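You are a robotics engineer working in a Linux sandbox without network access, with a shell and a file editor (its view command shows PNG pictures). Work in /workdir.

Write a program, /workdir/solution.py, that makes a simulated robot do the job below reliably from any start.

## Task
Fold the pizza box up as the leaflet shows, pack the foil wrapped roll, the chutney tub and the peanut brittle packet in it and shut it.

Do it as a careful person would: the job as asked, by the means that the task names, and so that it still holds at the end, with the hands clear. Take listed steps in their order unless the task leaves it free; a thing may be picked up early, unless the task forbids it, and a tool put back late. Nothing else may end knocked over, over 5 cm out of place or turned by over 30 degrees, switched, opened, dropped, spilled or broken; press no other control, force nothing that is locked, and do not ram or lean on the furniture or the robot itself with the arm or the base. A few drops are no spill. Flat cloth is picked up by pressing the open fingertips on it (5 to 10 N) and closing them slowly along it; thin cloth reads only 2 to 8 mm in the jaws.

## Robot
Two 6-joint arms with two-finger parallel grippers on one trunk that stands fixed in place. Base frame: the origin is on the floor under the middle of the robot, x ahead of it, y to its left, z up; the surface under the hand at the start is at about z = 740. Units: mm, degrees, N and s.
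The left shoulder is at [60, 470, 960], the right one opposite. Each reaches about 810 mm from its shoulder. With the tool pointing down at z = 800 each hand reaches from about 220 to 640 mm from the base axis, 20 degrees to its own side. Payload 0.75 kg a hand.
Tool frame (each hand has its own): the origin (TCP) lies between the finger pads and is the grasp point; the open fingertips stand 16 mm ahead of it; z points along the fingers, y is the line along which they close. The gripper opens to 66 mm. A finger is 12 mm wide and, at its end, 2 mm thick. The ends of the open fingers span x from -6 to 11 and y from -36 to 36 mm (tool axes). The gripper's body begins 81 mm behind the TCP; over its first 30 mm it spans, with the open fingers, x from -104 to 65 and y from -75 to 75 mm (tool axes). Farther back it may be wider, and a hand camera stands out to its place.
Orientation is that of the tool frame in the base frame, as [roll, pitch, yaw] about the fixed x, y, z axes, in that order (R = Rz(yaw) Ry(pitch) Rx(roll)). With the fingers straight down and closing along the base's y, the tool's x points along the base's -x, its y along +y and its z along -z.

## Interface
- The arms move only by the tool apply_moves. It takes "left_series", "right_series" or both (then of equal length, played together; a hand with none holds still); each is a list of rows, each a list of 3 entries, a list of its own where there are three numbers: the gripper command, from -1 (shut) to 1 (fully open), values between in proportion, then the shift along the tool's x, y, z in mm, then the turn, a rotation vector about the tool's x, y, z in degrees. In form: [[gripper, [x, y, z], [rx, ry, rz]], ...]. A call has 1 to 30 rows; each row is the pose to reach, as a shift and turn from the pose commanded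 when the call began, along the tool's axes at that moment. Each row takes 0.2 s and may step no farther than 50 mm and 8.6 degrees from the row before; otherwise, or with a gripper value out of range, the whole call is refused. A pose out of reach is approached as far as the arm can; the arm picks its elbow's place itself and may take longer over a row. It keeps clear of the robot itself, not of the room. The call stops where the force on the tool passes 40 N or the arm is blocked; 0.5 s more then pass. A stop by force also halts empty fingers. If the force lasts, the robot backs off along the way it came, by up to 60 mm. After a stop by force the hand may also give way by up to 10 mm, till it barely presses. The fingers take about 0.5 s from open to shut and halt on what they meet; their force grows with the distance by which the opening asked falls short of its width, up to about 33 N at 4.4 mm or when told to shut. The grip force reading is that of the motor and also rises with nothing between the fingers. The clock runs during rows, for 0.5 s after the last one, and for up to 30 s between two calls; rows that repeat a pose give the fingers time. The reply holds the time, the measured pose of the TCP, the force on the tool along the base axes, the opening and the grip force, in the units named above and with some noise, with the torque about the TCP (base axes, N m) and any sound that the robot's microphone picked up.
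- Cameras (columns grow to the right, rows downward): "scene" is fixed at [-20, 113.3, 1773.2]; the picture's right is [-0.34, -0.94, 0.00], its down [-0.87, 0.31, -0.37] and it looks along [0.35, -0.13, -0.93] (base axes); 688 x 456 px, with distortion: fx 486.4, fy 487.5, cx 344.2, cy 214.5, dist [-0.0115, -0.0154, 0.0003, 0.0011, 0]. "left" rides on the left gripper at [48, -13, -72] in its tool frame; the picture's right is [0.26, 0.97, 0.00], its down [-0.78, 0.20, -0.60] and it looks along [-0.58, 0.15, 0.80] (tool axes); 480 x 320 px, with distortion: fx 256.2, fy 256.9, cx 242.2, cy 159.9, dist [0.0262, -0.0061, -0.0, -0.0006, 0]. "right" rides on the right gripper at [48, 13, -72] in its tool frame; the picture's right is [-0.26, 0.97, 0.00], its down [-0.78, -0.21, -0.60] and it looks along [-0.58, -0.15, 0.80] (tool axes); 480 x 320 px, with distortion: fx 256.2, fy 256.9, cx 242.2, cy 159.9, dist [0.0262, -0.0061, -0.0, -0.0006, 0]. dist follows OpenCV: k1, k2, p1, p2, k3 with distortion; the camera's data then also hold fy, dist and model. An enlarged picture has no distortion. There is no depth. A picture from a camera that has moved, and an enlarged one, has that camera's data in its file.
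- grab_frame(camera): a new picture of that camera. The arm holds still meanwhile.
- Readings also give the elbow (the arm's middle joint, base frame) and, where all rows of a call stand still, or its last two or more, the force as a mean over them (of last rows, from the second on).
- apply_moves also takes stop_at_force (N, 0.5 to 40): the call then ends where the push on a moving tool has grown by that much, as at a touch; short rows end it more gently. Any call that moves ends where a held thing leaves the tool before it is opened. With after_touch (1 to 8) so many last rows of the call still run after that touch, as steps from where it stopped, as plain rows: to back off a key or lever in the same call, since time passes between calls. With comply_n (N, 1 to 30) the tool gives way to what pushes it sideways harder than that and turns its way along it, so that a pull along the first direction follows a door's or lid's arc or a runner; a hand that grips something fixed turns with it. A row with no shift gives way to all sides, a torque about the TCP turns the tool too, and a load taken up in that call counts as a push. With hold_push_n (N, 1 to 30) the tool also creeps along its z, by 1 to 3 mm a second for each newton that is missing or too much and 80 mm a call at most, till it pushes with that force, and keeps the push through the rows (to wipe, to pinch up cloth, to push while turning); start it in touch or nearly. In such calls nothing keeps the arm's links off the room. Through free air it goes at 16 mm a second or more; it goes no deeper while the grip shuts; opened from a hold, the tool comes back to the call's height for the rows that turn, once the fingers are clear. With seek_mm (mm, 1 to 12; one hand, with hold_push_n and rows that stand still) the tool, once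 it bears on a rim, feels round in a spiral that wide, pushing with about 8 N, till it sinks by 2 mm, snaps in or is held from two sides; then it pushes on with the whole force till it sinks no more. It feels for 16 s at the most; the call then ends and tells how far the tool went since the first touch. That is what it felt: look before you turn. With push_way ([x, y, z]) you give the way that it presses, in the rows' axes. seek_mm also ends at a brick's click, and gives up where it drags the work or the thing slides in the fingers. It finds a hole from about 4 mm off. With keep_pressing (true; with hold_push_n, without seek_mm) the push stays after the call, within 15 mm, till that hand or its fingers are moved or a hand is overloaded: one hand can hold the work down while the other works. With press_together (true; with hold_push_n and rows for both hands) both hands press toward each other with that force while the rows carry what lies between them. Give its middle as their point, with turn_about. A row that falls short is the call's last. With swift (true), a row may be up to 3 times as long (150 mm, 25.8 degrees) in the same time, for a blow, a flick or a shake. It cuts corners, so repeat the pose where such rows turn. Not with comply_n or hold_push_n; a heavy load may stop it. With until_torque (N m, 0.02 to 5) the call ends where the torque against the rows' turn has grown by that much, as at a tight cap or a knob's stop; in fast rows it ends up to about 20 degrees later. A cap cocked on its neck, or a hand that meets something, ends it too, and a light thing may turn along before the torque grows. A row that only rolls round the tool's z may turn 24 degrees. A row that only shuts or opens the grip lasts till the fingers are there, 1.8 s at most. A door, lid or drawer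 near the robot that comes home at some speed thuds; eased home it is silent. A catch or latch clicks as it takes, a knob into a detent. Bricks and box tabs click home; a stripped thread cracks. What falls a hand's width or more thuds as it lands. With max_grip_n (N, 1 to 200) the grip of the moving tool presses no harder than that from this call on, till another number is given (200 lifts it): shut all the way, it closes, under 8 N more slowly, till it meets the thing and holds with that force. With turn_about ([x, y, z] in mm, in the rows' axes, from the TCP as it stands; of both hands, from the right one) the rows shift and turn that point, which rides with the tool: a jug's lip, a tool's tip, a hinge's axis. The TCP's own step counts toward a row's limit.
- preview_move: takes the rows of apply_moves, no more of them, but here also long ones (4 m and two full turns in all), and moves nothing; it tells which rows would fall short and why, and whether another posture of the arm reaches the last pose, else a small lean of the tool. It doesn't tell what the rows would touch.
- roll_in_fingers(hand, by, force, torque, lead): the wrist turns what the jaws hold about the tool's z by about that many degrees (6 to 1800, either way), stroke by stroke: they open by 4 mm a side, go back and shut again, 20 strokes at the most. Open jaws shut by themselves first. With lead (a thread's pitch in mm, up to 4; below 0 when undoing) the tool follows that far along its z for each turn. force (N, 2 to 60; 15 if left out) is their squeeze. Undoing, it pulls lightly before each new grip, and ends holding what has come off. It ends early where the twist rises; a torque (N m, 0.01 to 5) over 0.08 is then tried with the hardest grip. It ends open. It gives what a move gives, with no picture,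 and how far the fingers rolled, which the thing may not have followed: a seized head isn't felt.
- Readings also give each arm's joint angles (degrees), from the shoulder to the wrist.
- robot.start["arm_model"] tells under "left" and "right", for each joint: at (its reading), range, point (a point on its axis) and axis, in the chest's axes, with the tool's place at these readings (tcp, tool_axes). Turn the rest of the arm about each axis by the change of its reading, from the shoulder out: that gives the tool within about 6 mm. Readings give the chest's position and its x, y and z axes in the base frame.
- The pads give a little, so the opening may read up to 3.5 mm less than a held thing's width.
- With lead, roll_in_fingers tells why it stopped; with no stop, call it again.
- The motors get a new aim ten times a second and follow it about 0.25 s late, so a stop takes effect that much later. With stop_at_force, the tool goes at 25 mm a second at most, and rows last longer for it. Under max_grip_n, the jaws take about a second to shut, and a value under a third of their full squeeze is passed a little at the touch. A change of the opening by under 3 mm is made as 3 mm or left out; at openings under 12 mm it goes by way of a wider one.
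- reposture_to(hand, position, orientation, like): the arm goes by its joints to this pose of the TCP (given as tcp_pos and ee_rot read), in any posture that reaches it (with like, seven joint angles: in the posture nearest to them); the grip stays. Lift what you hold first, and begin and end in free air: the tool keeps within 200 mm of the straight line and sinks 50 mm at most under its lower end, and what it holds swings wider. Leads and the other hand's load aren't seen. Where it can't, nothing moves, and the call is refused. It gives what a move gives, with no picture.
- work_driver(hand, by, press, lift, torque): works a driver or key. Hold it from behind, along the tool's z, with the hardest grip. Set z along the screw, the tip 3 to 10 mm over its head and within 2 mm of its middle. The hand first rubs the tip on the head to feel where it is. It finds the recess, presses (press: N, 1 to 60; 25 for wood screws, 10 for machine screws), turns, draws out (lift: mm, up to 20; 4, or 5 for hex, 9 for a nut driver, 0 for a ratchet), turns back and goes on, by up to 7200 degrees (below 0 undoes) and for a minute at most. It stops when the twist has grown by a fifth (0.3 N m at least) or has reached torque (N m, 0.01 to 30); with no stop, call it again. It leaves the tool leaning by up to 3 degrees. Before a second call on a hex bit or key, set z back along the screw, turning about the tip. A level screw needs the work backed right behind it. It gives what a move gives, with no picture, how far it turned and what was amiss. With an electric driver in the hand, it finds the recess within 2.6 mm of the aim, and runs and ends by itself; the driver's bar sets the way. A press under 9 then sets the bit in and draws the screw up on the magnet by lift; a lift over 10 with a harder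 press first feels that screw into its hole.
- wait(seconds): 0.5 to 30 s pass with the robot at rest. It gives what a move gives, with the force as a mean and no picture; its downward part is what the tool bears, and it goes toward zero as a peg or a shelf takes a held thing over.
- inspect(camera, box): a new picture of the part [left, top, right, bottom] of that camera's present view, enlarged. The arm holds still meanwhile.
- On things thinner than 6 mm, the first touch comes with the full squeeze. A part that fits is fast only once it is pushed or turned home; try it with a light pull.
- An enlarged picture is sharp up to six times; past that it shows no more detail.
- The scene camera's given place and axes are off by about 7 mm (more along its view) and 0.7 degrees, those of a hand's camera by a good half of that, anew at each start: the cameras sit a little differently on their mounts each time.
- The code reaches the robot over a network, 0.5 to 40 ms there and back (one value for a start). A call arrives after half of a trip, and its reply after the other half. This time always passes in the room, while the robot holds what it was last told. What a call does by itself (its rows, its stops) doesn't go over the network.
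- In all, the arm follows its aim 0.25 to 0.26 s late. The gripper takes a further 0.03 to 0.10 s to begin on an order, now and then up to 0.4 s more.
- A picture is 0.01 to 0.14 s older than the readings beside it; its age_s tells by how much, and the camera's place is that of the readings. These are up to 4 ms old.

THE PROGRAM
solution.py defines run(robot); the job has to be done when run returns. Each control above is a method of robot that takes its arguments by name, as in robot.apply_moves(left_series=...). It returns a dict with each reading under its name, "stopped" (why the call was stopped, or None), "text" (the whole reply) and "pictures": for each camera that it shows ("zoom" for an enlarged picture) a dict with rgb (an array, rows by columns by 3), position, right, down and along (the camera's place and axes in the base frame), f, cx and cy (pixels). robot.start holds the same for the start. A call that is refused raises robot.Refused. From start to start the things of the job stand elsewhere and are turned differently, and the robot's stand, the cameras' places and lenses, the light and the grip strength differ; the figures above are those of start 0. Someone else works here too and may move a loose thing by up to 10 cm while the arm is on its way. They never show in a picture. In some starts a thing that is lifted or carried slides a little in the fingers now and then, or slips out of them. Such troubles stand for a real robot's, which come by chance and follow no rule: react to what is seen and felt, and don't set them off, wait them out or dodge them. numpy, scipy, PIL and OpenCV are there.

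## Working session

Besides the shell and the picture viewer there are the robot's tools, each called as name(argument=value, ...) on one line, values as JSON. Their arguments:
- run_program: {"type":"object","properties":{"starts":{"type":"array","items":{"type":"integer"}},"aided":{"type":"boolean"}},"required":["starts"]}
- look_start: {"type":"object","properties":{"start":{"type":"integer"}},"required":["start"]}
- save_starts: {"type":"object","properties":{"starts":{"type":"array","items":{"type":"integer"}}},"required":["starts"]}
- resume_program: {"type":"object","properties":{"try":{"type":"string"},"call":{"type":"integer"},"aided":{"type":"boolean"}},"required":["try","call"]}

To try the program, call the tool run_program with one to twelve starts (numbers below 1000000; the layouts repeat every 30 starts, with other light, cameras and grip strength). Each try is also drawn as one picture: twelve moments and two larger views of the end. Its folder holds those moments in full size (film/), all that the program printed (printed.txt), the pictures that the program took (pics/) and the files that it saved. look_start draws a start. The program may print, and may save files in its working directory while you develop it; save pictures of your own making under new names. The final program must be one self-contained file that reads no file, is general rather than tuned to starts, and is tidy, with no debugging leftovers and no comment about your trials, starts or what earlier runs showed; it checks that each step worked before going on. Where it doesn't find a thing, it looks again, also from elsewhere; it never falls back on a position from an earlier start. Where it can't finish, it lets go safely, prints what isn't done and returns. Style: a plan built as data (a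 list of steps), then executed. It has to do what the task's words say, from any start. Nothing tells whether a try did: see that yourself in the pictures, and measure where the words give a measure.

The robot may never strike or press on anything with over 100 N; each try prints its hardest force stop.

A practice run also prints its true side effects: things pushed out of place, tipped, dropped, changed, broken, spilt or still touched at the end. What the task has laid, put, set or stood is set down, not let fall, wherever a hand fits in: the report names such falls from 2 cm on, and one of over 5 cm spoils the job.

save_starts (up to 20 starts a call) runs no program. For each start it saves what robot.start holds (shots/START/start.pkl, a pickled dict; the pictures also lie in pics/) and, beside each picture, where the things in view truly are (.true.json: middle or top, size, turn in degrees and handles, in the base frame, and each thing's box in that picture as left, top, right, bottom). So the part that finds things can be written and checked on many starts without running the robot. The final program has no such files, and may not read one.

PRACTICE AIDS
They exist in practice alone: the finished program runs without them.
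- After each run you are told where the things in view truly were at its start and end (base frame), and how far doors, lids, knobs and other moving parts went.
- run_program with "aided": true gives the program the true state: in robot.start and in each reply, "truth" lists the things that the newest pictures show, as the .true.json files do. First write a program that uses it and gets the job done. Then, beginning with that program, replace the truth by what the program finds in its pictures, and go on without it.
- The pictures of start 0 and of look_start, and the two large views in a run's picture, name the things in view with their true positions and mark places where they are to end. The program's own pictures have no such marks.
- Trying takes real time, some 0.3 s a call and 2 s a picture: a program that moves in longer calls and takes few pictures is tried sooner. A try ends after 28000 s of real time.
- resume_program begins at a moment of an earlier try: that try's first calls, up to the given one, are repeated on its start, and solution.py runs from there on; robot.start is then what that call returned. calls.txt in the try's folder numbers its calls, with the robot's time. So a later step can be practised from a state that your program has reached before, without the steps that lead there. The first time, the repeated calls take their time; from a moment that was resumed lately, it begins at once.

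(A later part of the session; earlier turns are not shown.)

```bash
cd /workdir; cat src/a_geom.py src/c_motion.py
```

```text
import re
from collections import namedtuple

import cv2
import numpy as np
from scipy.ndimage import map_coordinates
from scipy.spatial import cKDTree
from scipy.spatial.transform import Rotation

TABLE = 740.0
CARD = 2.8
HANDS = ("left", "right")
TIP = np.array([2.5, 0.0, 16.0])      # middle of the shut fingertips, tool frame
JAW = 66.0


class Trouble(Exception):
    """A step cannot be finished."""


# ---------------------------------------------------------------- poses

def vec(*a):
    return np.array(a, float)


def unit(v):
    return np.asarray(v, float) / np.linalg.norm(v)


def rodrigues(v):
    return cv2.Rodrigues(np.asarray(v, float))[0]


def rotvec(R):
    return Rotation.from_matrix(R).as_rotvec()


def spin(axis, degrees):
    return rodrigues(np.radians(degrees) * unit(axis))


def pose(p=(0, 0, 0), R=np.eye(3)):
    T = np.eye(4)
    T[:3, :3], T[:3, 3] = R, p
    return T


def nudge(x):
    """Pose from a shift and a rotation vector."""
    return pose(x[:3], rodrigues(x[3:6]))


def hinge(point, axis, degrees):
    R = spin(axis, degrees)
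    return pose(point - R @ point, R)


def apply(T, P):
    return np.asarray(P, float) @ T[:3, :3].T + T[:3, 3]


def aim(along, camera_side):
    """Tool axes with the fingers pointing `along` and the hand's camera toward `camera_side`."""
    z = unit(along)
    x = unit(camera_side - z * (z @ camera_side))
    return np.c_[x, np.cross(z, x), z]


def blend(A, B, t):
    turn = rodrigues(t * rotvec(A[:3, :3].T @ B[:3, :3]))
    return pose(A[:3, 3] + t * (B[:3, 3] - A[:3, 3]), A[:3, :3] @ turn)


def gap(A, B):
    """Distance (mm) and angle (degrees) between two poses."""
    return np.linalg.norm(A[:3, 3] - B[:3, 3]), np.degrees(np.linalg.norm(rotvec(A[:3, :3].T @ B[:3, :3])))


X, Y, Z = np.eye(3)
DOWN = aim(-Z, -X)
inv = np.linalg.inv


# ---------------------------------------------------------------- the blank
# Box frame: origin under the middle of the floor panel, y toward the front wall, z up.

def both_halves(half):
    return half + [(-x, y) for x, y in half[::-1]]


def make_panels():
    """name -> (parent, point on the crease, crease axis, outline when flat)"""
    panels = {
        "floor": (None, None, None, both_halves([(81.5, -86.5), (81.5, 86.5)])),
        "front": ("floor", (0, 86.5), X, both_halves([(81.5, 86.5), (82.7, 93), (82.7, 137.6)])),
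        "top": ("front", (0, 137.6), X, both_halves([(78.5, 137.6), (78.5, 144.3)])),
        "inner": ("top", (0, 144.3), X, both_halves(
            [(78.5, 144.3), (75.5, 192), (62, 192), (60, 195), (30, 195), (28, 192)])),
        "back": ("floor", (0, -86.5), -X, both_halves([(81, -137.7), (81, -86.5)])),
        "lid": ("back", (0, -137.7), -X, both_halves([(77, -300), (77, -137.7)])),
        "flap": ("lid", (0, -300), -X, both_halves([(60, -343), (71.5, -300)])),
    }
    side = [(81.5, -83.2), (132, -83.2), (132, 83.2), (81.5, 83.2)]
    ear = [(84.7, 83.2), (130.2, 83.2), (130.2, 121), (120.2, 142), (84.7, 142)]
    wing = [(77, -293), (119.6, -277), (119.6, -191), (111, -175), (101, -160), (92, -150.5), (84, -145.5), (77, -144)]
    for s, name in SIDES.items():
        def put(points, sy=1):
            return [(s * x, sy * y) for x, y in points][::s * sy]
        panels[name + " side"] = ("floor", (s * 81.5, 0), -s * Y, put(side))
        panels[name + " front ear"] = (name + " side", (0, 83.2), X, put(ear))
        panels[name + " back ear"] = (name + " side", (0, -83.2), -X, put(ear, -1))
        panels[name + " wing"] = ("lid", (s * 77, 0), -s * Y, put(wing))
    return panels


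SIDES = {1: "far", -1: "near"}
PANELS = make_panels()
CREASES = list(PANELS)[1:]
SLOTS = [[(s * x, y) for x, y in [(26.5, 77), (26.5, 81.5), (63, 81.5), (63, 77)]][::s] for s in SIDES]


def panel_poses(angles):
    """Where each flat panel has gone, in the box frame, at these crease angles."""
    poses = {"floor": np.eye(4)}
    for name in CREASES:
        parent, point, axis, _ = PANELS[name]
        poses[name] = poses[parent] @ hinge(vec(*point, CARD / 2), axis, angles.get(name, 0.0))
    return poses


def carried_by(name, crease):
    return name is not None and (name == crease or carried_by(PANELS[name][0], crease))


def sample_edges():
    points, tangents, owners = [], [], []
    for i, (name, panel) in enumerate(PANELS.items()):
        for outline in [panel[3]] + (SLOTS if name == "floor" else []):
            outline = np.array(outline, float)
            for a, b in zip(outline, np.roll(outline, -1, 0)):
                n = max(1, int(np.linalg.norm(b - a) / 1.5))
                for z in (0, CARD):
                    points += [[*(a + (k + 0.5) / n * (b - a)), z] for k in range(n)]
                    tangents += [[*unit(b - a), 0]] * n
                    owners += [i] * n
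    return np.array(points), np.array(tangents), np.array(owners)


EDGE_POINTS, EDGE_TANGENTS, EDGE_OWNERS = sample_edges()
CARRIED = np.array([[carried_by(name, crease) for crease in CREASES] for name in PANELS])


# ---------------------------------------------------------------- the arms

class Chain:
    """Kinematics of one arm; joint angles in degrees."""
    USED = [0, 1, 3, 4, 5, 6]
    GIVE = vec(0.2, 0.15, 0.1, 0.57, 0.33, 0.5)             # degrees per N m
    FRICTION = vec(0.13, 0.12, 0.19, 0.19, 0.18, 0.15)      # degrees
    FRICTION_PER_LOAD = vec(0, 0.095, 0.07, 0, 0, 0)

    def __init__(self, model, chest):
        def pick(key):
            return np.array(model[key], float)[self.USED]
        self.zero, self.range = pick("at"), pick("range")
        self.points = pick("point") + chest
        self.axes = np.array([unit(a) for a in pick("axis")])
        self.tool = pose(model["tcp"] + chest, Rotation.from_matrix(np.transpose(model["tool_axes"])).as_matrix())

    def forward(self, q):
        """Tool pose, and a point on and the direction of each joint axis."""
        T, points, axes = np.eye(4), [], []
        for point, axis, angle in zip(self.points, self.axes, q - self.zero):
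            points.append(apply(T, point))
            axes.append(T[:3, :3] @ axis)
            T = T @ hinge(point, axis, angle)
        return T @ self.tool, np.array(points), np.array(axes)

    def solve(self, goal, q):
        """Joint angles near q that reach the goal, or None."""
        q = np.array(q, float)
        for _ in range(40):
            T, points, axes = self.forward(q)
            miss = np.r_[goal[:3, 3] - T[:3, 3], 200 * cv2.Rodrigues(goal[:3, :3] @ T[:3, :3].T)[0].ravel()]
            if np.linalg.norm(miss) < 0.05:
                return q
            J = np.r_[np.cross(axes, T[:3, 3] - points).T, 200 * axes.T]
            step = np.linalg.solve(J.T @ J + 10 * np.eye(6), J.T @ miss)
            q += np.degrees(step * min(1, 0.3 / np.abs(step).max()))
        return None

    def lag(self, q, push):
        """Degrees by which each joint gives under the arm's weight and a push (N) of the fingertips,
        and by which friction holds it back."""
        T, points, axes = self.forward(q)
        loads = [(points[1:3].mean(0), -7.8 * Z), (points[2:4].mean(0), -4.9 * Z), (points[3:5].mean(0), -3.9 * Z),
                 (points[4] + 100 * T[:3, 2], -6.6 * Z), (apply(T, TIP), -push)]
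        torque = vec(*(sum(np.cross(at - points[j], force) @ axes[j] for at, force in loads[max(j - 1, 0):]) / 1000
                       for j in range(6)))
        return self.GIVE * torque, self.FRICTION + self.FRICTION_PER_LOAD * np.abs(torque)

    def natural(self, goal):
        """A first guess at the elbow-up posture for a goal."""
        reach = apply(goal, (0, 0, -200)) - self.points[1]
        start = self.points[4] - self.points[1]
        swing = np.degrees(np.arctan2(np.cross(start, reach)[2], start[:2] @ reach[:2])) * self.axes[0][2]
        q = vec(self.zero[0] + swing, 30, 85, 0, 65, 0)
        T, _, axes = self.forward(q)
        q[5] = np.degrees(np.arctan2(np.cross(T[:3, 0], goal[:3, 0]) @ axes[5], T[:3, 0] @ goal[:3, 0]))
        return q

    def margin(self, q):
        """Degrees left to the nearest joint limit or to a straight elbow."""
        if q is None:
            return -90.0
        return min((q - self.range[:, 0]).min(), (self.range[:, 1] - q).min(), q[2] - 20)


# ---------------------------------------------------------------- the robot

# A waypoint: tool pose, jaw opening, push of the fingertips (N); None keeps what was.
To = namedtuple("To", "pose jaw push by_joints", defaults=(None, None, None, False))
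FREE = np.zeros(3)


def finger(R, point, width=0.0, which=0):
    """Tool pose that puts the inner end of one fingertip (which: +1, -1; 0 for the middle) at a point."""
    return pose(point - R @ (TIP + which * width / 2 * Y), R)


class Arm:
    """What one arm has been told."""

    def __init__(self, chain, q):
        self.chain, self.jaw = chain, JAW
        self.restart(q)
        self.halted(q)

    def restart(self, q):
        """Go on from where the arm stands."""
        self.wanted, self.push, self.way, self.trim = q, FREE, np.zeros(6), np.zeros(6)
        self.aim = q - self.chain.lag(q, FREE)[0]

    def halted(self, q):
        """After a stop the robot commands what holds the arm where it is; that is known only roughly."""
        self.sent, self.rough = self.chain.forward(q - self.chain.lag(q, FREE)[0])[0], True

    def command(self, q, push):
        """The pose to ask for so that the joints come to q in spite of load and friction."""
        give, friction = self.chain.lag(q, push)
        self.way = np.clip(self.way + (q - give - self.aim) / 0.15, -1, 1)
        self.wanted, self.push, self.aim = q, push, q - give
        return self.chain.forward(self.aim + friction * self.way + self.trim)[0]


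class Body:
    """The robot, driven in true coordinates."""

    def __init__(self, robot):
        self.robot, self.reply = robot, robot.start
        chest = np.array(robot.start["chest position"], float)
        self.chains = {h: Chain(robot.start["arm_model"][h], chest) for h in HANDS}
        self.arms = {h: Arm(self.chains[h], self.q(h)) for h in HANDS}
        for hand in HANDS:
            self.confirm(hand)
        self.belief = Belief(self.chains)
        self.overview = View("scene", robot.start["pictures"]["scene"])

    def q(self, hand):
        return np.array(self.reply[hand + "_joint angles"], float)[Chain.USED]

    def read(self, hand):
        R = Rotation.from_euler("xyz", self.reply[hand + "_ee_rot"], degrees=True).as_matrix()
        return pose(self.reply[hand + "_tcp_pos"], R)

    def tool(self, hand):
        return self.belief.correction(hand, self.q(hand)) @ self.read(hand)

    def goal(self, hand):
        q = self.arms[hand].wanted
        return self.belief.correction(hand, q) @ self.chains[hand].forward(q)[0]

    def width(self, hand):
        return self.reply[hand + "_grip_width"]

    def felt(self, hand):
        """The force that the fingertips exert, judged by how far the joints have given."""
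        arm = self.arms[hand]
        T, points, axes = arm.chain.forward(self.q(hand))
        give = arm.chain.GIVE[:, None] * np.cross(axes, apply(T, TIP) - points) / 1000
        return arm.push + np.linalg.lstsq(give, arm.wanted - self.q(hand), rcond=None)[0]

    def posture(self, hand, goal):
        """Joint readings for a goal in the elbow-up posture, or None."""
        q = self.belief.joints_for(hand, goal, self.chains[hand].natural(goal))
        if q is not None:
            q[5] = (q[5] + 180) % 360 - 180
        return q

    def rows(self, hand, path, pace):
        """Waypoints cut into steps of (joint readings, opening, push)."""
        arm, rows = self.arms[hand], []
        here, q, jaw, push = self.goal(hand), arm.wanted, arm.jaw, arm.push
        for to in path:
            goal, new_jaw, new_push = (old if new is None else new for old, new in zip((here, jaw, push), to))
            far, turn = gap(here, goal)
            far = max(far, np.linalg.norm(new_push - push))
            if to.by_joints:
                arm.trim = np.zeros(6)
                end = self.posture(hand, goal)
                n = 1 if end is None else int(max(far / pace, np.abs(end - q).max() / 5, turn / 5)) + 1
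                steps = [end] if end is None else list(np.linspace(q, end, n + 1)[1:])
            else:
                n, steps = int(max(far / pace, turn / min(6, pace / 2))) + 1, []
                for i in range(n):
                    steps.append(q if q is None else self.belief.joints_for(hand, blend(here, goal, (i + 1) / n), q))
                    q = steps[-1]
            if min(map(arm.chain.margin, steps)) < 0:
                raise Trouble(f"the {hand} hand cannot reach {goal[:3, 3].round()}")
            shares = np.arange(1, n + 1) / n
            rows += [(step, jaw + (new_jaw - jaw) * t, push + (new_push - push) * t) for step, t in zip(steps, shares)]
            here, q, jaw, push = goal, steps[-1], new_jaw, new_push
        return rows

    def move(self, paths, pace=30.0, carrying=False, **options):
        """Run the hands' waypoints together. Unless a thing is being carried, card that slips from between the
        fingers is no reason to stop."""
        for h, path in paths.items():
            if path[0].by_joints and self.arms[h].rough:
                self.confirm(h)
        plans = {h: self.rows(h, path, pace) for h, path in paths.items()}
        still = {h: (arm.sent, arm.jaw) for h, arm in self.arms.items()}
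        rows = []
        for i in range(max(map(len, plans.values()))):
            steps = {h: plan[min(i, len(plan) - 1)] for h, plan in plans.items()}
            rows.append({**still, **{h: (self.arms[h].command(q, push), jaw) for h, (q, jaw, push) in steps.items()}})
        hands, slips = list(plans), 0
        while rows:
            rows = self.in_small_steps(rows)
            done = self.send(hands, rows[:30], options)
            stopped = self.reply["stopped"]
            if stopped:
                hands, slips = HANDS, slips + 1
                for h, arm in self.arms.items():
                    arm.halted(self.q(h))
                if carrying or slips > 8 or "left the tool" not in stopped:
                    for h, arm in self.arms.items():
                        arm.restart(self.q(h))
                    raise Trouble(stopped.split(";")[0])
            rows = rows[done:]

    def confirm(self, hand):
        """In free air, make the robot's commanded pose exactly the one on record."""
        arm = self.arms[hand]
        turn = Rotation.from_matrix(arm.sent[:3, :3]).as_euler("xyz", degrees=True)
        self.reply = self.robot.reposture_to(hand=hand, position=arm.sent[:3, 3].tolist(), orientation=turn.tolist(),
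                                             like=self.reply[hand + "_joint angles"])
        arm.rough = False

    def in_small_steps(self, rows):
        last, steps = {h: arm.sent for h, arm in self.arms.items()}, []
        for row in rows:
            n = int(max(np.max(np.divide(gap(last[h], row[h][0]), (48, 8.3))) for h in HANDS)) + 1
            steps += [{h: (blend(last[h], row[h][0], (k + 1) / n), row[h][1]) for h in HANDS} for k in range(n)]
            last = {h: row[h][0] for h in HANDS}
        return steps

    def send(self, hands, rows, options):
        """One call of rows; gives how many of them were run."""
        series = {}
        for h in hands:
            arm, series[h + "_series"] = self.arms[h], []
            back = inv(arm.sent)
            for row in rows:
                arm.sent, arm.jaw = row[h]
                step = back @ arm.sent
                grip = float(np.clip(2 * arm.jaw / JAW - 1, -1, 1))
                series[h + "_series"].append([grip, step[:3, 3].tolist(), np.degrees(rotvec(step[:3, :3])).tolist()])
        self.reply = self.robot.apply_moves(**series, **options)
        if not self.reply["stopped"]:
            return len(rows)
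        row = re.search(r"row (\d+)", self.reply["stopped"])
        return int(row[1]) - 1 if row else len(rows) - 1

    def go(self, hand, *path, **options):
        self.move({hand: path}, **options)

    def settle(self, hand, within=1.2):
        """Work against friction until the hand stands at its goal."""
        arm = self.arms[hand]
        for _ in range(3):
            if np.linalg.norm(apply(self.tool(hand), TIP) - apply(self.goal(hand), TIP)) < within:
                break
            miss = np.clip(arm.wanted - self.q(hand), -1.5, 1.5)
            arm.trim = np.clip(arm.trim + 0.8 * miss, -0.8, 0.8)
            arm.way = np.where(np.abs(miss) > 0.15, np.sign(miss), arm.way)
            self.go(hand, To())

    def picture(self, camera):
        view = View(camera, self.robot.grab_frame(camera=camera)["pictures"][camera])
        if camera != "scene":
            view.q, view.width = self.q(camera), self.width(camera)
        return view

    def enlarged(self, points, margin=10):
        """An enlarged scene picture that holds these points."""
        uv = self.overview.pixels(apply(inv(self.belief.eye(self.overview)), points))
        size = self.overview.rgb.shape[1::-1]
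        box = np.r_[np.clip(uv.min(0) - margin, 0, np.subtract(size, 40)), np.clip(uv.max(0) + margin, 40, size)]
        return View("scene", self.robot.inspect(camera="scene", box=[int(b) for b in box])["pictures"]["zoom"])
```

```bash
cd /workdir; cat src/d_fold.py src/dev.py
```

```text
# ---------------------------------------------------------------- folding

def polar(angle, radius=1.0):
    """Point on a panel folded by this angle, in its crease's frame."""
    return vec(0, radius * np.cos(np.radians(angle)), radius * np.sin(np.radians(angle)))


PUSH, INWARD, LEVEL = 22, 3, -2.4
FRONT_STATION = 25


class Folder(Body):
    def crease(self, name, station):
        """Frame at a point of a crease: x along it, y out to the unfolded panel's edge, z the way the panel rises."""
        parent, point, axis, _ = PANELS[name]
        local = pose(vec(*point, CARD / 2) + station * np.abs(axis), np.c_[axis, np.cross(Z, axis), Z])
        return self.belief.box @ panel_poses(self.belief.angles)[parent] @ local

    def straddle(self, name, station, camera_side, lean=0.0):
        """Gives the tool poses at which the jaws span a crease with the inner fingertip on the card behind it."""
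        F = self.crease(name, station)
        side = np.sign(F[:3, 0] @ camera_side)
        R = spin(Y, -side * lean) @ aim(-Z, side * X)

        def at(tilt, stance, jaw, height=0.0):
            return F @ finger(spin(X, tilt) @ R, vec(0, -stance, height + CARD / 2), jaw, -np.sign(R[1, 1]))
        return at, F[:3, 1]

    def dwell(self, seconds=6.0):
        self.reply = self.robot.wait(seconds=seconds)

    def stand_astride(self, hand, at, outward, stance, span):
        """Pin the card behind a crease with one fingertip, the other just off the table beyond the panel's edge."""
        def slant():
            across = self.tool(hand)[:3, 1]
            return np.degrees(np.arcsin(across[2] * np.sign(across @ outward)))

        level, wide = LEVEL, min(JAW, span + 7)
        self.go(hand, To(at(level, stance, wide, 70), wide, by_joints=True), To(at(level, stance, wide, 8)))
        self.settle(hand)
        self.go(hand, To(at(level, stance, wide)), To(push=-7 * Z), pace=6)
        self.go(hand, To(at(level, stance, span), span), To(), To(push=-PUSH * Z - INWARD * outward), pace=6)
        for _ in range(3):
            if abs(slant() - LEVEL) < 0.35:
                break
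            level -= slant() - LEVEL
            self.go(hand, To(at(level, stance, span)))
        return level

    def lift_edge(self, hand, name, station, length, camera_side, stance, lean=0.0, least=18):
        """Grip a flat panel's edge against the pinning fingertip and tilt the hand, so that the edge stays raised."""
        rest = max(0.0, self.belief.angles[name])
        at, outward = self.straddle(name, station, camera_side, lean)

        def span(tilt):
            rise = np.sin(np.radians(rest - LEVEL)) + stance / length * np.sin(np.radians(tilt - LEVEL))
            return length * np.sqrt(1 - rise ** 2) + stance * np.cos(np.radians(tilt))

        def stage(tilt, squeeze=7.0):
            jaw = span(tilt) + slack
            return To(at(tilt, stance, jaw), min(jaw - squeeze, JAW))

        slack = 0.0
        level = self.stand_astride(hand, at, outward, stance, span(LEVEL))
        self.go(hand, stage(level, 10), To(), To(), max_grip_n=10)
        tips(self, hand, f'grip {span(LEVEL):.1f}')
        slack = np.clip(self.width(hand) - span(LEVEL), -5, 2)
        top = max(least, np.interp(rest, (0, 5, 12), (18, 27, 36)))
        self.go(hand, stage(top / 2), stage(top), *[To()] * 5, pace=8)
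        tips(self, hand, f'{top:.0f} {span(top) + slack:.1f}')
        self.go(hand, stage(top / 2), stage(top / 2, -5), To(push=FREE), pace=10)
        self.go(hand, To(pose(10 * Z) @ self.goal(hand)), To(pose(75 * Z) @ self.goal(hand)))

    def press_over(self, hand, name, station, length, end, R, force):
        """Fold a raised panel well past upright with one finger and let the crease set. R: box frame."""
        F = self.crease(name, station)
        R = spin(X, -4) @ F[:3, :3].T @ self.belief.box[:3, :3] @ R
        outer, start = np.sign(R[1, 1]), self.belief.angles[name]
        lowest = 0.5 + 5 * abs(R[2, 0])

        def at(angle, out=0.0, up=0.0):
            edge, jaw = polar(angle, length), np.interp(angle, (50, 90), (JAW, 36))
            tip = polar(angle, length - 11) if angle > 90 else edge - Z * np.clip(edge[2] - lowest, 0, 11)
            push = np.interp(angle, (40, 70), (-7, 0)) * Y + polar(angle + 90, np.interp(angle, (40, end - 20, end), (0, 5, force)))
            push = F[:3, :3] @ push * (out == 0)
            return To(F @ finger(R, tip + polar(angle - 90, CARD / 2) + vec(0, out, up), jaw, outer), jaw, push)

        self.go(hand, at(start, 7, 70)._replace(by_joints=True), at(start, 7, 8))
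        self.settle(hand)
        self.go(hand, at(start, 7), at(start), To(), pace=4)
        tips(self, hand, 'start')
        arc = np.arange(end, start, -6)[::-1]
        for part in np.array_split(arc, DEV.get('parts', 1)):
            self.go(hand, *[at(angle) for angle in part], pace=8)
            if DEV.get('parts'): tips(self, hand, int(part[-1])); LOG('   F', self.reply[hand + '_contact_force'])
        self.dwell()
        tips(self, hand, 'over')
        self.go(hand, *[at(angle) for angle in np.linspace(end, 80, 5)], at(80, 6, 45), pace=14)
        tips(self, hand, 'off')

    def leaning(self, hand, lean, camera_out=True):
        """Tool axes in the box frame: jaws across the box, the hand leaning to its own side."""
        side = Y if hand == "left" else -Y
        return aim(-Z - side * np.tan(np.radians(lean)), side if camera_out else -side)

    def pin(self, hand, spot, lean=45.0, opening=60.0, force=24.0):
        """Press the box onto the table with both fingertips."""
        R, B = self.leaning(hand, lean, lean > 42), self.belief.box
        self.go(hand, To(B @ finger(R, vec(*spot, 90)), opening, by_joints=True), To(B @ finger(R, vec(*spot, 14))))
        self.go(hand, To(B @ finger(R, vec(*spot, 6))), To(push=-force * Z), pace=6)
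        tips(self, hand, 'pin')

    def hold_sides(self, hand):
        """Lay the fingers on the back ears and press: that stands both side walls upright and pins the box."""
        R, B = self.leaning(hand, 55, False), self.belief.box
        self.go(hand, To(B @ finger(R, vec(0, -60, 110)), JAW, by_joints=True), To(B @ finger(R, vec(0, -60, 62))))
        self.settle(hand)
        self.go(hand, To(B @ finger(R, vec(0, -60, 45))), To(push=-12 * Z), pace=5)
        self.go(hand, To(jaw=58), To(jaw=52), To(jaw=46), To(push=-20 * Z), pace=5)
        tips(self, hand, 'hold')

    def unpin(self, hand):
        self.go(hand, To(push=FREE), To(pose(10 * Z) @ self.goal(hand)), pace=8)
        self.go(hand, To(pose(85 * Z) @ self.goal(hand)))

    def fold_ear(self, hand, s):
        """The outer finger turns an ear in, low down; the inner one takes over and the jaws pinch it to its wall."""
        e, B = (1 if hand == "left" else -1), self.belief.box
        R = self.leaning(hand, 25)
        root = apply(panel_poses(self.belief.angles)[SIDES[s] + " side"], (s * 94, e * 83.2, CARD / 2))

        def at(outer, inner, out, up=0.0):
            return To(B @ finger(R, root + vec(-s * (outer + inner) / 2, e * out, up)), inner - outer)

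        self.go(hand, at(-15, 35, 33, 70)._replace(by_joints=True), at(-15, 35, 33))
        self.go(hand, at(10, 60, 34), at(25, 75, 26), at(31, 78, 12), at(29, 78, -6), at(19, 34, -6), pace=7)
        self.go(hand, at(18, 33, 12), at(-22, 33, 12), pace=4)
        tips(self, hand, 'swap')
        self.go(hand, at(-23, 38, -8), at(-22, 35, -28), at(-3, 25, -30), pace=7)
        self.dwell()
        tips(self, hand, 'pinch')
        self.go(hand, at(-20, 44, -25), at(-20, 44, 8), at(-20, 44, 8, 60), pace=14)

    def across_front(self, outer, tilt, jaw=JAW, push=FREE):
        """Waypoint with the jaws across the front wall: the outer fingertip at this y and z, the hand leaning out."""
        B = self.belief.box
        return To(B @ finger(spin(X, -tilt) @ DOWN, vec(FRONT_STATION, *outer), jaw, 1), jaw, B[:3, :3] @ push)

    def curl_front(self, hand):
        """Lift the front wall by its inner wall, then curl that over, so that both stay bent."""
        def at(y, z):
            return self.across_front((y, z), 30)

        def bent(front, inner):
            return at(*apply(panel_poses(dict(front=front, top=10, inner=inner))["inner"], (0, 184, 0))[1:])

        self.go(hand, at(202, 70)._replace(by_joints=True), at(202, 14))
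        self.settle(hand)
        self.go(hand, at(202, 5), at(181, 5), at(178, 20), pace=6)
        tips(self, hand, 'under')
        stages = (15, 30), (28, 42), (38, 55), (36, 80), (28, 105), (18, 125), (10, 140), (4, 152)
        self.go(hand, *[bent(*a) for a in stages], To(push=-6 * Z), pace=5)
        self.dwell()
        tips(self, hand, 'curl')
        self.go(hand, bent(15, 115), bent(15, 70), at(165, 70), pace=8)
        tips(self, hand, 'off')

    def on_front(self, angle, radius, tilt=45, jaw=JAW, force=0.0):
        point = vec(0, 86.5, CARD / 2) + polar(angle, radius) + polar(angle - 90, CARD / 2)
        return self.across_front(point[1:], tilt, jaw, polar(angle + 90, force))

    def raise_front(self, hand):
        """Wedge a finger under the front wall and stand it up against the ears."""
        at = self.across_front
        self.go(hand, at((158, 60), 45)._replace(by_joints=True), at((158, 12), 45))
        self.settle(hand)
        self.go(hand, at((158, 3), 45), at((132, 3), 45), pace=5)
        tips(self, hand, 'under')
        self.go(hand, *[self.on_front(angle, 40, force=4) for angle in (20, 45, 65, 92)], pace=6)
        self.dwell(4)
        tips(self, hand, 'up')
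        self.go(hand, self.on_front(65, 42), self.on_front(35, 48), pace=10)

    def roll_front(self, hand):
        """One finger holds the front wall upright; the other turns the inner wall down over the ears."""
        def spanning(top, inner, height, down):
            outer = vec(0, 87.9, height)
            across = outer - apply(panel_poses(dict(front=90, top=top, inner=inner))["inner"], (0, 181, 0))
            tilt = np.degrees(np.arctan2(-across[2], across[1]))
            return self.across_front(outer[1:], tilt, np.linalg.norm(across), vec(0, -3, -down))

        self.go(hand, self.on_front(35, 48)._replace(by_joints=True), self.on_front(55, 47), self.on_front(72, 43, force=2),
                self.on_front(90, 38, force=3), pace=5)
        tips(self, hand, 'up')
        self.go(hand, self.on_front(90, 38, jaw=48, force=3), pace=5, max_grip_n=200)
        for stage in ((3, 85, 36, 0), (5, 102, 33, 1), (8, 120, 29, 3), (12, 138, 24, 5), (25, 140, 20, 6)):
            self.go(hand, spanning(*stage), pace=5)
            tips(self, hand, stage)
        self.go(hand, self.across_front((87.9, 18), 0, 12, -6 * Z), To(self.across_front((87.9, 18), 0, 9).pose, 0), To(), To())
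        tips(self, hand, 'shut')
        self.dwell(4)
        tips(self, hand, 'shut')

    def press_rim(self, hand):
        """Press the pinched double wall's rim down until the tabs click into the floor."""
        B, R = self.belief.box, aim(vec(0.45, 0.2, -1), -Y)

        def at(z, force=0.0):
            return To(B @ finger(R, vec(-55, 81, z)), 0, -force * Z)

        self.go(hand, To(B @ finger(R, vec(-60, 20, 110)), 0, by_joints=True), at(80), at(66))
        self.settle(hand)
        tips(self, hand, 'above')
        self.go(hand, at(57), at(56, 10), pace=4)
        tips(self, hand, 'touch')
        self.go("left", To(jaw=10), To(), To(), To())
        tips(self, 'left', 'eased')
        for force in (18, 24, 29, 34):
            self.go(hand, at(54, force), To(), To(), To(), To(), To(), pace=4)
            tips(self, hand, force)
        self.dwell(4)
        tips(self, hand, 'pressed')

    def slide_by_front(self, hand, target):
        """Take the box by its front wall and slide it to a pose."""
        B, grip = self.belief.box, finger(DOWN, vec(0, 83.2, 28))
        self.go(hand, To(B @ pose(60 * Z) @ grip, 34, by_joints=True), To(B @ grip))
        self.settle(hand)
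        self.go(hand, To(jaw=0), To(), To(), max_grip_n=20)
        self.go(hand, To(target @ grip), pace=12)
        self.settle(hand)
        self.go(hand, To(jaw=34), To(), To(target @ pose(60 * Z) @ grip))

# ---- dev helpers
import pickle, os
np.set_printoptions(precision=1,suppress=True,linewidth=200)
TN={'right side':'near side','left side':'far side','front wall':'front','wall top':'top','inner wall':'inner','back wall':'back','lid':'lid','right front ear':'near front ear','left front ear':'far front ear','right back ear':'near back ear','left back ear':'far back ear','left lid wing':'far wing','right lid wing':'near wing','lid flap':'flap'}
def short(n): return ''.join(w[0] for w in n.split()) if ' ' in n else n
def truth(r):
    t=r.get('truth'); t=t['things'] if isinstance(t,dict) else t
    return {o['name']:o for o in t or []}
LASTA={}; DEV={}
def tru(r):
    T=truth(r); s=''
    if 'pizza box' in T: b=T['pizza box']; s=f"{I(b['centre'])} {(b['yaw'])%360-180:.0f} t{b['tilt']} "
    if s==LASTA.get('box'): s=''
    else: LASTA['box']=s
    for k,v in TN.items():
        if 'pizza box '+k in T and abs(T['pizza box '+k]['now']-LASTA.get(v,0))>1.5: LASTA[v]=T['pizza box '+k]['now']; s+=f"{short(v)}={LASTA[v]:.0f} "
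    return s
def LOG(*a):
    with open('log.txt','a') as f: print(*a,file=f)
class Rec:
    def __init__(s,robot): s.robot=robot; s.start=robot.start; s.Refused=robot.Refused; s.calls=[]; s.n=0; s.body=None
    def __getattr__(s,name):
        def f(**kw):
            r=getattr(s.robot,name)(**kw); s.n+=1; s.last=r
            s.calls.append((name,kw,{k:v for k,v in r.items() if k!='pictures'}))
            if r.get('stopped'): LOG('STOP',s.n,r['stopped'])
            extra=[l for l in r['text'].split('\n') if not l.startswith(('left','right','chest','time_s','taken','left joints','right joints')) and 'times; it has' not in l and not l.startswith('stop')]
            if extra: LOG('TEXT',s.n,extra)
            return r
        return f
def show(b,h,tag=''):
    B=inv(b.belief.box); p=apply(B@b.tool(h),TIP); g=apply(B@b.goal(h),TIP)
    LOG(b.robot.n,tag,h[0],'tip',p,'err',p-g,'F',B[:3,:3]@b.reply[h+'_contact_force'],'w',b.width(h),b.reply[h+'_grip_force'],'|',tru(b.reply))
def est(b):
    x=b.belief.x[Belief.BOX]; return f"est {x[:3]} {np.degrees(x[5]):.1f} "+' '.join(f"{short(k)}={v:.0f}~{b.belief.doubt(k):.0f}" for k,v in b.belief.angles.items() if abs(v)>1)
def overlay(belief,view,k=1):
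    im=cv2.resize(view.rgb[...,::-1],None,fx=k,fy=k,interpolation=cv2.INTER_CUBIC); M=inv(belief.eye(view))@belief.box
    for (n,v),T in zip(PANELS.items(),panel_poses(belief.angles).values()):
        for poly in [v[3]]+(SLOTS if n=='floor' else []):
            poly=np.array(poly); P=np.vstack([np.linspace(a,b,12) for a,b in zip(poly,np.roll(poly,-1,0))])
            Q=apply(M@T,np.c_[P,np.full(len(P),CARD)]); ok=(Q[:,2]>10)&(np.linalg.norm(Q[:,:2],axis=1)<1.5*Q[:,2]); uv=(view.pixels(Q)+.5)*k-.5
            for i in range(0,len(P)-1):
                if ok[i] and ok[i+1]: cv2.line(im,tuple((uv[i]*16).astype(int).tolist()),tuple((uv[i+1]*16).astype(int).tolist()),(0,255,0),1,cv2.LINE_AA,4)
    return im
def pack_(o):
    if type(o).__name__ in KL: return ('@',type(o).__name__,pack_({k:v for k,v in o.__dict__.items() if k!='robot'}))
    if isinstance(o,dict): return {k:pack_(v) for k,v in o.items() if k!='pictures'}
    return o
def unpack_(o):
    if isinstance(o,tuple) and len(o)==3 and isinstance(o[0],str) and o[0]=='@': c=globals()[o[1]]; x=c.__new__(c); x.__dict__.update(unpack_(o[2])); return x
    if isinstance(o,dict): return {k:unpack_(v) for k,v in o.items()}
    return o
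KL=('Body','Folder','Packer','Arm','Chain','Belief','View')
def save(b,name):
    pickle.dump((pack_(b),b.robot.n),open(name+'.pkl','wb')); LOG('saved',name,'at call',b.robot.n)
def load(robot,path,cls=None):
    d,n=pickle.load(open('/workdir/runs/'+path+'.pkl','rb')); b=unpack_(d); b.robot=robot; robot.n=n
    if cls: b.__class__=cls
    for a in b.arms.values(): a.rough=getattr(a,'rough',False)
    return b
def run(robot):
    r=Rec(robot)
    try: main(r)
    except Exception:
        import traceback; LOG('\n'.join(l for l in traceback.format_exc().split('\n') if l.startswith('  File') or not l.startswith(' ')))
    pickle.dump(r.calls,open('calls.pkl','wb'))
def cal(b):
    robot=b.robot; bel=b.belief
    T=truth(robot.start)['pizza box']
    bel.reset(bel.BOX,[*T['centre'][:2],TABLE,0,0,np.radians(T['yaw']%360-180)],[10,10,.2,.001,.001,.05])
    b.move(dict(left=[To(pose([350,400,1050],DOWN))],right=[To(pose([400,-600,1050],DOWN))]))
    v=b.enlarged(apply(bel.box,[[x,y,0] for x in (-135,135) for y in (-345,195)])); LOG('scene',bel.see_box(v,25),est(b))
    for h,s in (('left',1),('right',-1)):
        for p,R in (([330,20*s,920],spin(Z,-60*s)@DOWN),([330,20*s,850],spin(X,-25*s)@spin(Z,-90*s)@DOWN),([310,0,830],spin(Y,-10)@DOWN),([400,20*s,830],spin(X,-20*s)@spin(Z,-150*s)@DOWN)):
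            b.go(h,To(pose(p,R)),To()); v=b.picture(h)
            LOG(h,'%.2f %.2f'%(bel.see_fingers(v,b.read(h)),bel.see_box(v,30)),b.tool(h)[:3,3]-p,b.arms[h].wanted-b.q(h),est(b))
        b.go(h,To(pose([350,250*s,950],spin(Z,-90*s)@DOWN)))
def I(v): return ','.join(str(int(round(x))) for x in v)
def tips(b,h,tag=''):
    B=inv(b.belief.box); T=B@b.tool(h); w=b.width(h)
    LOG(b.robot.n,tag,h[0],I(apply(T,TIP+w/2*Y)),I(apply(T,TIP-w/2*Y)),'e',I(apply(T,TIP)-apply(B@b.goal(h),TIP)),'w',w,b.reply[h+'_grip_force'],'|',tru(b.reply))
def sync(b):
    T=truth(b.reply); bel=b.belief
    if 'pizza box' in T:
        o=T['pizza box']; off=getattr(b,'off',None); x=np.r_[o['centre'][:2],np.radians(o['yaw']%360-180)]
        if off is None: b.off=off=bel.x[[42,43,47]]-x
        bel.x[[42,43,47]]=x+off
    for k,v in TN.items():
        if 'pizza box '+k in T: bel.expect(v,T['pizza box '+k]['now'],1)
def look(b,tag=''):
    b.picture('scene'); sync(b); LOG(b.robot.n,'look',tag,tru(b.reply))
def aside(b,h):
    s=1 if h=='left' else -1
    b.go(h,To(pose([330,330*s if s>0 else -480,960],spin(Z,-90*s)@DOWN if 0 else DOWN),JAW,FREE,True))
```

```bash
cd /workdir; cat src/b_vision.py
```

```text
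# ---------------------------------------------------------------- pictures

def sample(image, uv):
    return map_coordinates(image, uv.T[::-1], order=1, mode="nearest")


class View:
    """One picture with its camera's data. Edge points are kept undistorted, about the picture's centre."""

    def __init__(self, camera, picture):
        self.camera, self.rgb, self.f = camera, picture["rgb"], picture["f"]
        self.K = np.array([[self.f, 0, picture["cx"]], [0, picture.get("fy", self.f), picture["cy"]], [0, 0, 1.0]])
        self.dist = np.array(picture.get("dist", np.zeros(5)), float)
        axes = np.c_[picture["right"], picture["down"], picture["along"]]
        self.given = pose(picture["position"], Rotation.from_matrix(axes).as_matrix())
        self.smooth = cv2.GaussianBlur(self.rgb.astype(np.float32), (0, 0), 0.7)
        self.warmth = (self.smooth[..., 0] - self.smooth[..., 2]) / (self.smooth.sum(2) + 20)
        self.q = self.width = None

    def ideal(self, uv):
        if not len(uv):
            return np.zeros((0, 2))
        return cv2.undistortPoints(np.asarray(uv, float).reshape(-1, 1, 2), self.K, self.dist).reshape(-1, 2) * self.f

    def pixels(self, in_camera):
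        points = np.asarray(in_camera, float).reshape(-1, 1, 3)
        return cv2.projectPoints(points, np.zeros(3), np.zeros(3), self.K, self.dist)[0].reshape(-1, 2)

    def card_outline(self):
        """Points where brown card borders on the blue table, with outward normals."""
        red, warmth = self.smooth[..., 0], self.warmth
        tint = red - self.smooth[..., 2]
        found = []
        for across, (a, b) in enumerate(((tint[:-1], tint[1:]), (tint[:, :-1], tint[:, 1:]))):
            v, u = np.nonzero(a * b < 0)
            t = a[v, u] / (a[v, u] - b[v, u])
            found.append(np.c_[u + t * across, v + t * (1 - across)])
        uv = np.vstack(found)
        gy, gx = np.gradient(cv2.GaussianBlur(np.clip(warmth, -0.12, 0.12), (0, 0), 1.2))
        n = -np.c_[sample(gx, uv), sample(gy, uv)]
        n /= np.linalg.norm(n, axis=1)[:, None] + 1e-9
        brown = (warmth > 0.1) & (warmth < 0.3)
        card_red = np.median(red[brown]) if brown.any() else 255
        good = (np.maximum(sample(warmth, uv - 2 * n), sample(warmth, uv - 3.5 * n)) > 0.085)
        good &= np.minimum(sample(warmth, uv + 2 * n), sample(warmth, uv + 3.5 * n)) < -0.07
        good &= (sample(warmth, uv - 5 * n) < 0.33) & (sample(red, uv - 5 * n) > 0.45 * card_red)
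        return self.ideal(uv[good]), n[good]

    def dark_outline(self):
        """Points where something black borders on anything lighter, with outward normals."""
        light = self.smooth.sum(2) + 20
        level = np.log(light)
        v, u = np.nonzero(cv2.Canny(np.clip((level - 3) * 60, 0, 255).astype(np.uint8), 25, 60, L2gradient=True))
        gy, gx = np.gradient(level)
        uv, n = np.c_[u, v].astype(float), np.c_[gx[v, u], gy[v, u]]
        n /= np.linalg.norm(n, axis=1)[:, None] + 1e-9
        dark, bright = sample(light, uv - 4 * n), sample(light, uv + 4 * n)
        good = (bright > 1.6 * dark) & (dark < 0.5 * np.percentile(light, 85))
        uv, n, half = uv[good], n[good], (dark + bright)[good] / 2
        for _ in range(3):
            slope = np.maximum(sample(light, uv + n / 2) - sample(light, uv - n / 2), 1)
            uv = uv + n * np.clip((half - sample(light, uv)) / slope, -1, 1)[:, None]
        return self.ideal(uv), n


def project_edges(points, tangents, f):
    """Ideal pixels and picture normals of edge points given in the camera's frame."""
    xy = points[:, :2] / np.maximum(points[:, 2:], 1)
    way = tangents[:, :2] - xy * tangents[:, 2:]
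    way /= np.linalg.norm(way, axis=1)[:, None] + 1e-9
    return xy * f, np.c_[way[:, 1], -way[:, 0]]


def finger_edges(width):
    """Points and tangents along the outline of both fingertips, tool frame."""
    points, tangents = [], []
    for s in (1, -1):
        y = width / 2 + 0.1
        for a, b in (((7.2, y + 2.86, 16), (13.5, y + 14.9, -14)), ((-1.5, y, 16), (6.5, y, 16)),
                     ((-2.3, y, 16), (-14.5, y + 3.5, -19))):
            a, b = vec(*a) * (1, s, 1), vec(*b) * (1, s, 1)
            points += [a + t * (b - a) for t in np.linspace(0.08, 0.92, 25)]
            tangents += [b - a] * 25
    return np.array(points), np.array(tangents)


def placed_edges(poses, which=slice(None)):
    T = np.array(list(poses.values()))[EDGE_OWNERS[which]]
    points = np.einsum("nij,nj->ni", T[:, :3, :3], EDGE_POINTS[which]) + T[:, :3, 3]
    return points, np.einsum("nij,nj->ni", T[:, :3, :3], EDGE_TANGENTS[which])


def silhouette(view, poses):
    """Edge points on the box's outer outline: indices, ideal pixels, outward normals. Poses: camera frame."""
    points, tangents = placed_edges(poses)
    xy, n = project_edges(points, tangents, view.f)
    border = 80
    origin = view.K[:2, 2] + border
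    mask = np.zeros([2 * (size + 2 * border) for size in view.rgb.shape[:2]], np.uint8)

    def corners(name, outline, heights):
        P = apply(poses[name], [(x, y, z) for z in heights for x, y in outline])
        return ((P[:, :2] / np.maximum(P[:, 2:], 10) * view.f + origin) * 32).clip(-1e7, 1e7).astype(np.int32)

    for name, panel in PANELS.items():
        if name == "inner":
            for z in (0, CARD / 2, CARD):
                cv2.fillPoly(mask, [corners(name, panel[3], [z])], 1, shift=4)
        else:
            cv2.fillConvexPoly(mask, cv2.convexHull(corners(name, panel[3], (0, CARD))), 1, shift=4)
        for slot in SLOTS if name == "floor" else ():
            cv2.fillConvexPoly(mask, corners(name, slot, [CARD / 2]), 0, shift=4)

    def bare(p):
        u, v = np.round((p + origin) * 2).clip(-1, 1e6).astype(int).T
        inside = (u >= 0) & (v >= 0) & (u < mask.shape[1]) & (v < mask.shape[0])
        return inside & (mask[v * inside, u * inside] == 0)

    ahead, behind = bare(xy + n), bare(xy - n)
    which = np.nonzero((ahead != behind) & (points[:, 2] > 15))[0]
    return which, xy[which], np.where(ahead[:, None], n, -n)[which]


def pair(xy, n, other_xy, other_n, radius):
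    """For each edge point the nearest like-facing other one, and whether it is near enough."""
    weight = 2 * radius + 3
    far, nearest = cKDTree(np.c_[other_xy, weight * other_n]).query(np.c_[xy, weight * n])
    return nearest, far < 2.5 * radius + 3


def pixel_slopes(points, n, f):
    """How far an edge moves along its normal for each mm that its point moves in the camera's frame."""
    return np.c_[n, -(n * points[:, :2]).sum(1) / points[:, 2]] * f / points[:, 2:]


class Belief:
    """Joint estimate, with covariance, of the arms' and cameras' errors, the box's pose and its crease angles."""
    JOINTS = {"left": slice(0, 6), "right": slice(6, 12)}
    FOOT = {"left": slice(12, 18), "right": slice(18, 24)}
    MOUNT = {"left": slice(24, 30), "right": slice(30, 36), "scene": slice(36, 42)}
    BOX = slice(42, 48)
    FOLDS = slice(48, 48 + len(CREASES))
    JITTER = slice(FOLDS.stop, FOLDS.stop + 6)

    def __init__(self, chains):
        self.chains = chains
        self.x = np.zeros(self.JITTER.stop)
        joints, foot = [1.0, 1.0, 1.2, 2.5, 2.5, 2.5], [1.5] * 3 + [0.003] * 3
        mount, scene = [3, 3, 4] + [0.005] * 3, [6, 6, 12] + [0.012] * 3
        spread = joints * 2 + foot * 2 + mount * 2 + scene + [1] * 6 + [0.1] * len(CREASES) + [1] * 6
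        self.P = np.diag(np.square(spread))

    def reset(self, part, value, spread):
        """Forget what is known about a part of the state and start it anew."""
        self.x[part] = value
        self.P[part, :] = 0
        self.P[:, part] = 0
        self.P[part, part] = np.diag(np.square(np.broadcast_to(spread, self.x[part].shape)))

    def loosen(self, shift, turn):
        """The box may have slid on the table."""
        self.P[self.BOX, self.BOX] += np.diag(np.square([shift, shift, 0.1, 0.001, 0.001, np.radians(turn)]))

    def expect(self, crease, angle, spread):
        i = self.FOLDS.start + CREASES.index(crease)
        self.reset(slice(i, i + 1), angle, spread)

    @property
    def box(self):
        b = self.x[self.BOX]
        return pose(b[:3], rodrigues([b[3], b[4], 0]) @ rodrigues(b[5] * Z))

    @property
    def angles(self):
        return dict(zip(CREASES, self.x[self.FOLDS]))

    def doubt(self, crease):
        i = self.FOLDS.start + CREASES.index(crease)
        return np.sqrt(self.P[i, i])

    def foot(self, hand):
        shoulder = pose(self.chains[hand].points[1])
        return shoulder @ nudge(self.x[self.FOOT[hand]]) @ inv(shoulder)

    def correction(self, hand, q):
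        """Turns a pose as read at joint readings q into the true one."""
        chain = self.chains[hand]
        return self.foot(hand) @ chain.forward(q + self.x[self.JOINTS[hand]])[0] @ inv(chain.forward(q)[0])

    def joints_for(self, hand, goal, q):
        """Joint readings near q at which the tool truly stands at the goal, or None."""
        offsets = self.x[self.JOINTS[hand]]
        true = self.chains[hand].solve(inv(self.foot(hand)) @ goal, q + offsets)
        return None if true is None else true - offsets

    def eye(self, view):
        """True pose of the camera that took a picture."""
        T = view.given @ nudge(self.x[self.MOUNT[view.camera]]) @ nudge(self.x[self.JITTER])
        return T if view.camera == "scene" else self.correction(view.camera, view.q) @ T

    def eye_slopes(self, view):
        """Shift and turn of the camera, in its own axes, for each entry of the state."""
        G = np.zeros((6, len(self.x)))
        G[:, self.MOUNT[view.camera]] = G[:, self.JITTER] = np.eye(6)
        if view.camera != "scene":
            T = self.eye(view)
            _, points, axes = self.chains[view.camera].forward(view.q)
            back = np.kron(np.eye(2), T[:3, :3].T)
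            G[:, self.JOINTS[view.camera]] = back @ np.radians(np.c_[np.cross(axes, T[:3, 3] - points), axes]).T
            lever = np.cross(np.eye(3), T[:3, 3] - points[1]).T
            G[:, self.FOOT[view.camera]] = back @ np.block([[np.eye(3), lever], [np.zeros((3, 3)), np.eye(3)]])
        return G

    def refine(self, measure, radii):
        """Robust Gauss-Newton update; measure(radius) gives misses (px), their slopes and their noise."""
        x0, prior, H = self.x.copy(), inv(self.P), None
        for radius in radii:
            miss, J, noise = measure(radius)
            if len(miss) < 12:
                self.x = x0
                return np.zeros(0)
            w = 1 / (1 + (2 * miss / radius) ** 2) / np.maximum(noise, 2 * radius) ** 2
            H = J.T @ (J * w[:, None]) + prior
            self.x = self.x - np.linalg.solve(H, J.T @ (w * miss) + prior @ (self.x - x0))
        self.P = inv(H)
        return miss

    def see_fingers(self, view, tool):
        """Learn how a hand's camera sits on its mount from its own fingertips. `tool` is the pose as read."""
        seen, facing = view.dark_outline()
        if len(seen) < 50:
            return 0.0
        points, tangents = finger_edges(view.width)
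        middles = np.c_[np.full(len(points), 2), np.sign(points[:, 1]) * (view.width / 2 + 3), np.zeros(len(points))]

        def measure(radius):
            T = inv(view.given @ nudge(self.x[self.MOUNT[view.camera]])) @ tool
            P = apply(T, points)
            xy, n = project_edges(P, tangents @ T[:3, :3].T, view.f)
            n *= np.sign(((xy - project_edges(apply(T, middles), P, view.f)[0]) * n).sum(1))[:, None]
            nearest, good = pair(xy, n, seen, facing, radius)
            slopes = pixel_slopes(P, n, view.f)
            J = np.zeros((len(P), len(self.x)))
            J[:, self.MOUNT[view.camera]] = -np.c_[slopes, np.cross(P, slopes)]
            return ((xy - seen[nearest]) * n).sum(1)[good], J[good], 3.0

        return np.sum(np.abs(self.refine(measure, (25, 15, 10, 6, 4, 2, 1.5, 1.5))) < 0.8) / len(points)

    def see_box(self, view, reach):
        """Fit the box to a picture, searching `reach` mm wide. Gives the share of the outline that fits."""
        seen, facing = view.card_outline()
        if len(seen) < 30:
            return 0.0
        self.reset(self.JITTER, 0, [0.01] * 3 + [1e-5] * 3 if view.camera == "scene" else [0.5] * 3 + [0.003] * 3)
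        scale = view.f / np.linalg.norm(self.eye(view)[:3, 3] - self.box[:3, 3])
        G = self.eye_slopes(view)

        def measure(radius):
            world = inv(self.eye(view))
            box = world @ self.box
            poses = {name: box @ T for name, T in panel_poses(self.angles).items()}
            which, xy, n = silhouette(view, poses)
            if len(which) < 12:
                return [], None, None
            nearest, good = pair(seen, facing, xy, n, radius)
            which, xy, n = which[nearest[good]], xy[nearest[good]], n[nearest[good]]
            P = placed_edges(poses, which)[0]
            slopes = pixel_slopes(P, n, view.f)
            J = -np.c_[slopes, np.cross(P, slopes)] @ G
            J[:, self.BOX] = np.c_[slopes @ world[:3, :3], np.cross(P - box[:3, 3], slopes) @ world[:3, :3]]
            for i, crease in enumerate(CREASES):
                _, point, axis, _ = PANELS[crease]
                swing = np.cross(poses[crease][:3, :3] @ axis, P - apply(poses[crease], (*point, CARD / 2)))
                J[:, self.FOLDS.start + i] = np.radians((swing * slopes).sum(1)) * CARRIED[EDGE_OWNERS[which], i]
            return ((xy - seen[good]) * n).sum(1), J, 3.0 * max(1, scale)

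        radii = [r for r in reach * scale * 0.7 ** np.arange(14) if r > 1.5] + [1.5] * 3
        miss = self.refine(measure, radii)
        return np.sum(np.abs(miss) < max(1.2, scale)) / len(seen)
```

```bash
cd /workdir; ls pics tmp start0/pics runs/057_start28 runs/057_start28/* | head -120; cat runs/057_start28/log.txt; cat mont.py
```

```text
runs/057_start28/calls.pkl
runs/057_start28/calls.txt
runs/057_start28/film.png
runs/057_start28/log.txt
runs/057_start28/printed.txt
runs/057_start28/slid.pkl
runs/057_start28/solution.py

pics:

runs/057_start28:
calls.pkl
calls.txt
film
film.png
log.txt
pics
printed.txt
slid.pkl
solution.py

runs/057_start28/film:
00_437s.png
01_437s.png
02_462s.png
03_462s.png
04_474s.png
05_474s.png
06_475s.png
07_475s.png
08_489s.png
09_489s.png
10_493s.png
11_493s.png

runs/057_start28/pics:
260_scene.json
260_scene.png
262_scene.json
262_scene.png
274_scene.json
274_scene.png

start0/pics:
000_left.json
000_left.png
000_right.json
000_right.png
000_scene.json
000_scene.png

tmp:
a.png
b.png
d_fold_032.py
err1.py
fing.py
fing2.py
fit1.py
geo.py
m0.png
m1.png
m2.png
rect.py
rect2.py
servo.py
servo2.py
st.py
stiff.py
top.py
top2.py
213 look  360,-107,741 0 t0 ns=90 fs=90 front=90 top=92 inner=87 nbe=84 fbe=85 
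225 look slid 
saved slid at call 225
STOP 226 stopped in row 14 (right hand): the force on the tool passed its limit at 57 N (the readings are from after the stop); the commanded pose is now the measured one
Traceback (most recent call last):
  File "solution.py", line 989, in run
  File "solution.py", line 1029, in main
  File "solution.py", line 757, in lift_edge
  File "solution.py", line 732, in stand_astride
  File "solution.py", line 668, in go
  File "solution.py", line 631, in move
<run_path>.Trouble: stopped in row 14 (right hand): the force on the tool passed its limit at 57 N (the readings are from after the stop)

import sys,glob,cv2,numpy as np
# usage: mont.py run cols width idx...
run=glob.glob(f'/workdir/runs/{sys.argv[1]}*')[0]; cols=int(sys.argv[2]); W=int(sys.argv[3])
fs=sorted(glob.glob(run+'/pics/*.png'))
sel=sys.argv[4:]
if sel and sel[0] in('zoom','left','right','scene'):
    fs=[f for f in fs if f.endswith(sel[0]+'.png')]
    if len(sel)>1: fs=fs[slice(*[int(x) if x else None for x in sel[1].split(':')])]
elif sel: fs=[f for i in sel for f in fs if int(f.split('/')[-1].split('_')[0])==int(i)]
H=W*2//3; ims=[]
for f in fs:
    im=cv2.imread(f); k=min(W/im.shape[1],H/im.shape[0]); im=cv2.resize(im,None,fx=k,fy=k,interpolation=cv2.INTER_AREA if k<1 else cv2.INTER_CUBIC)
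    o=np.zeros((H,W,3),np.uint8); o[:im.shape[0],:im.shape[1]]=im[:H,:W]
    o=(255*(o/255)**0.75).astype(np.uint8)
    cv2.putText(o,f.split('/')[-1][:-4],(3,14),0,0.45,(0,255,255),1); ims.append(o)
while len(ims)%cols: ims.append(np.zeros((H,W,3),np.uint8))
cv2.imwrite('/workdir/tmp/a.png',np.vstack([np.hstack(ims[i:i+cols]) for i in range(0,len(ims),cols)]))
print(len(fs))
```

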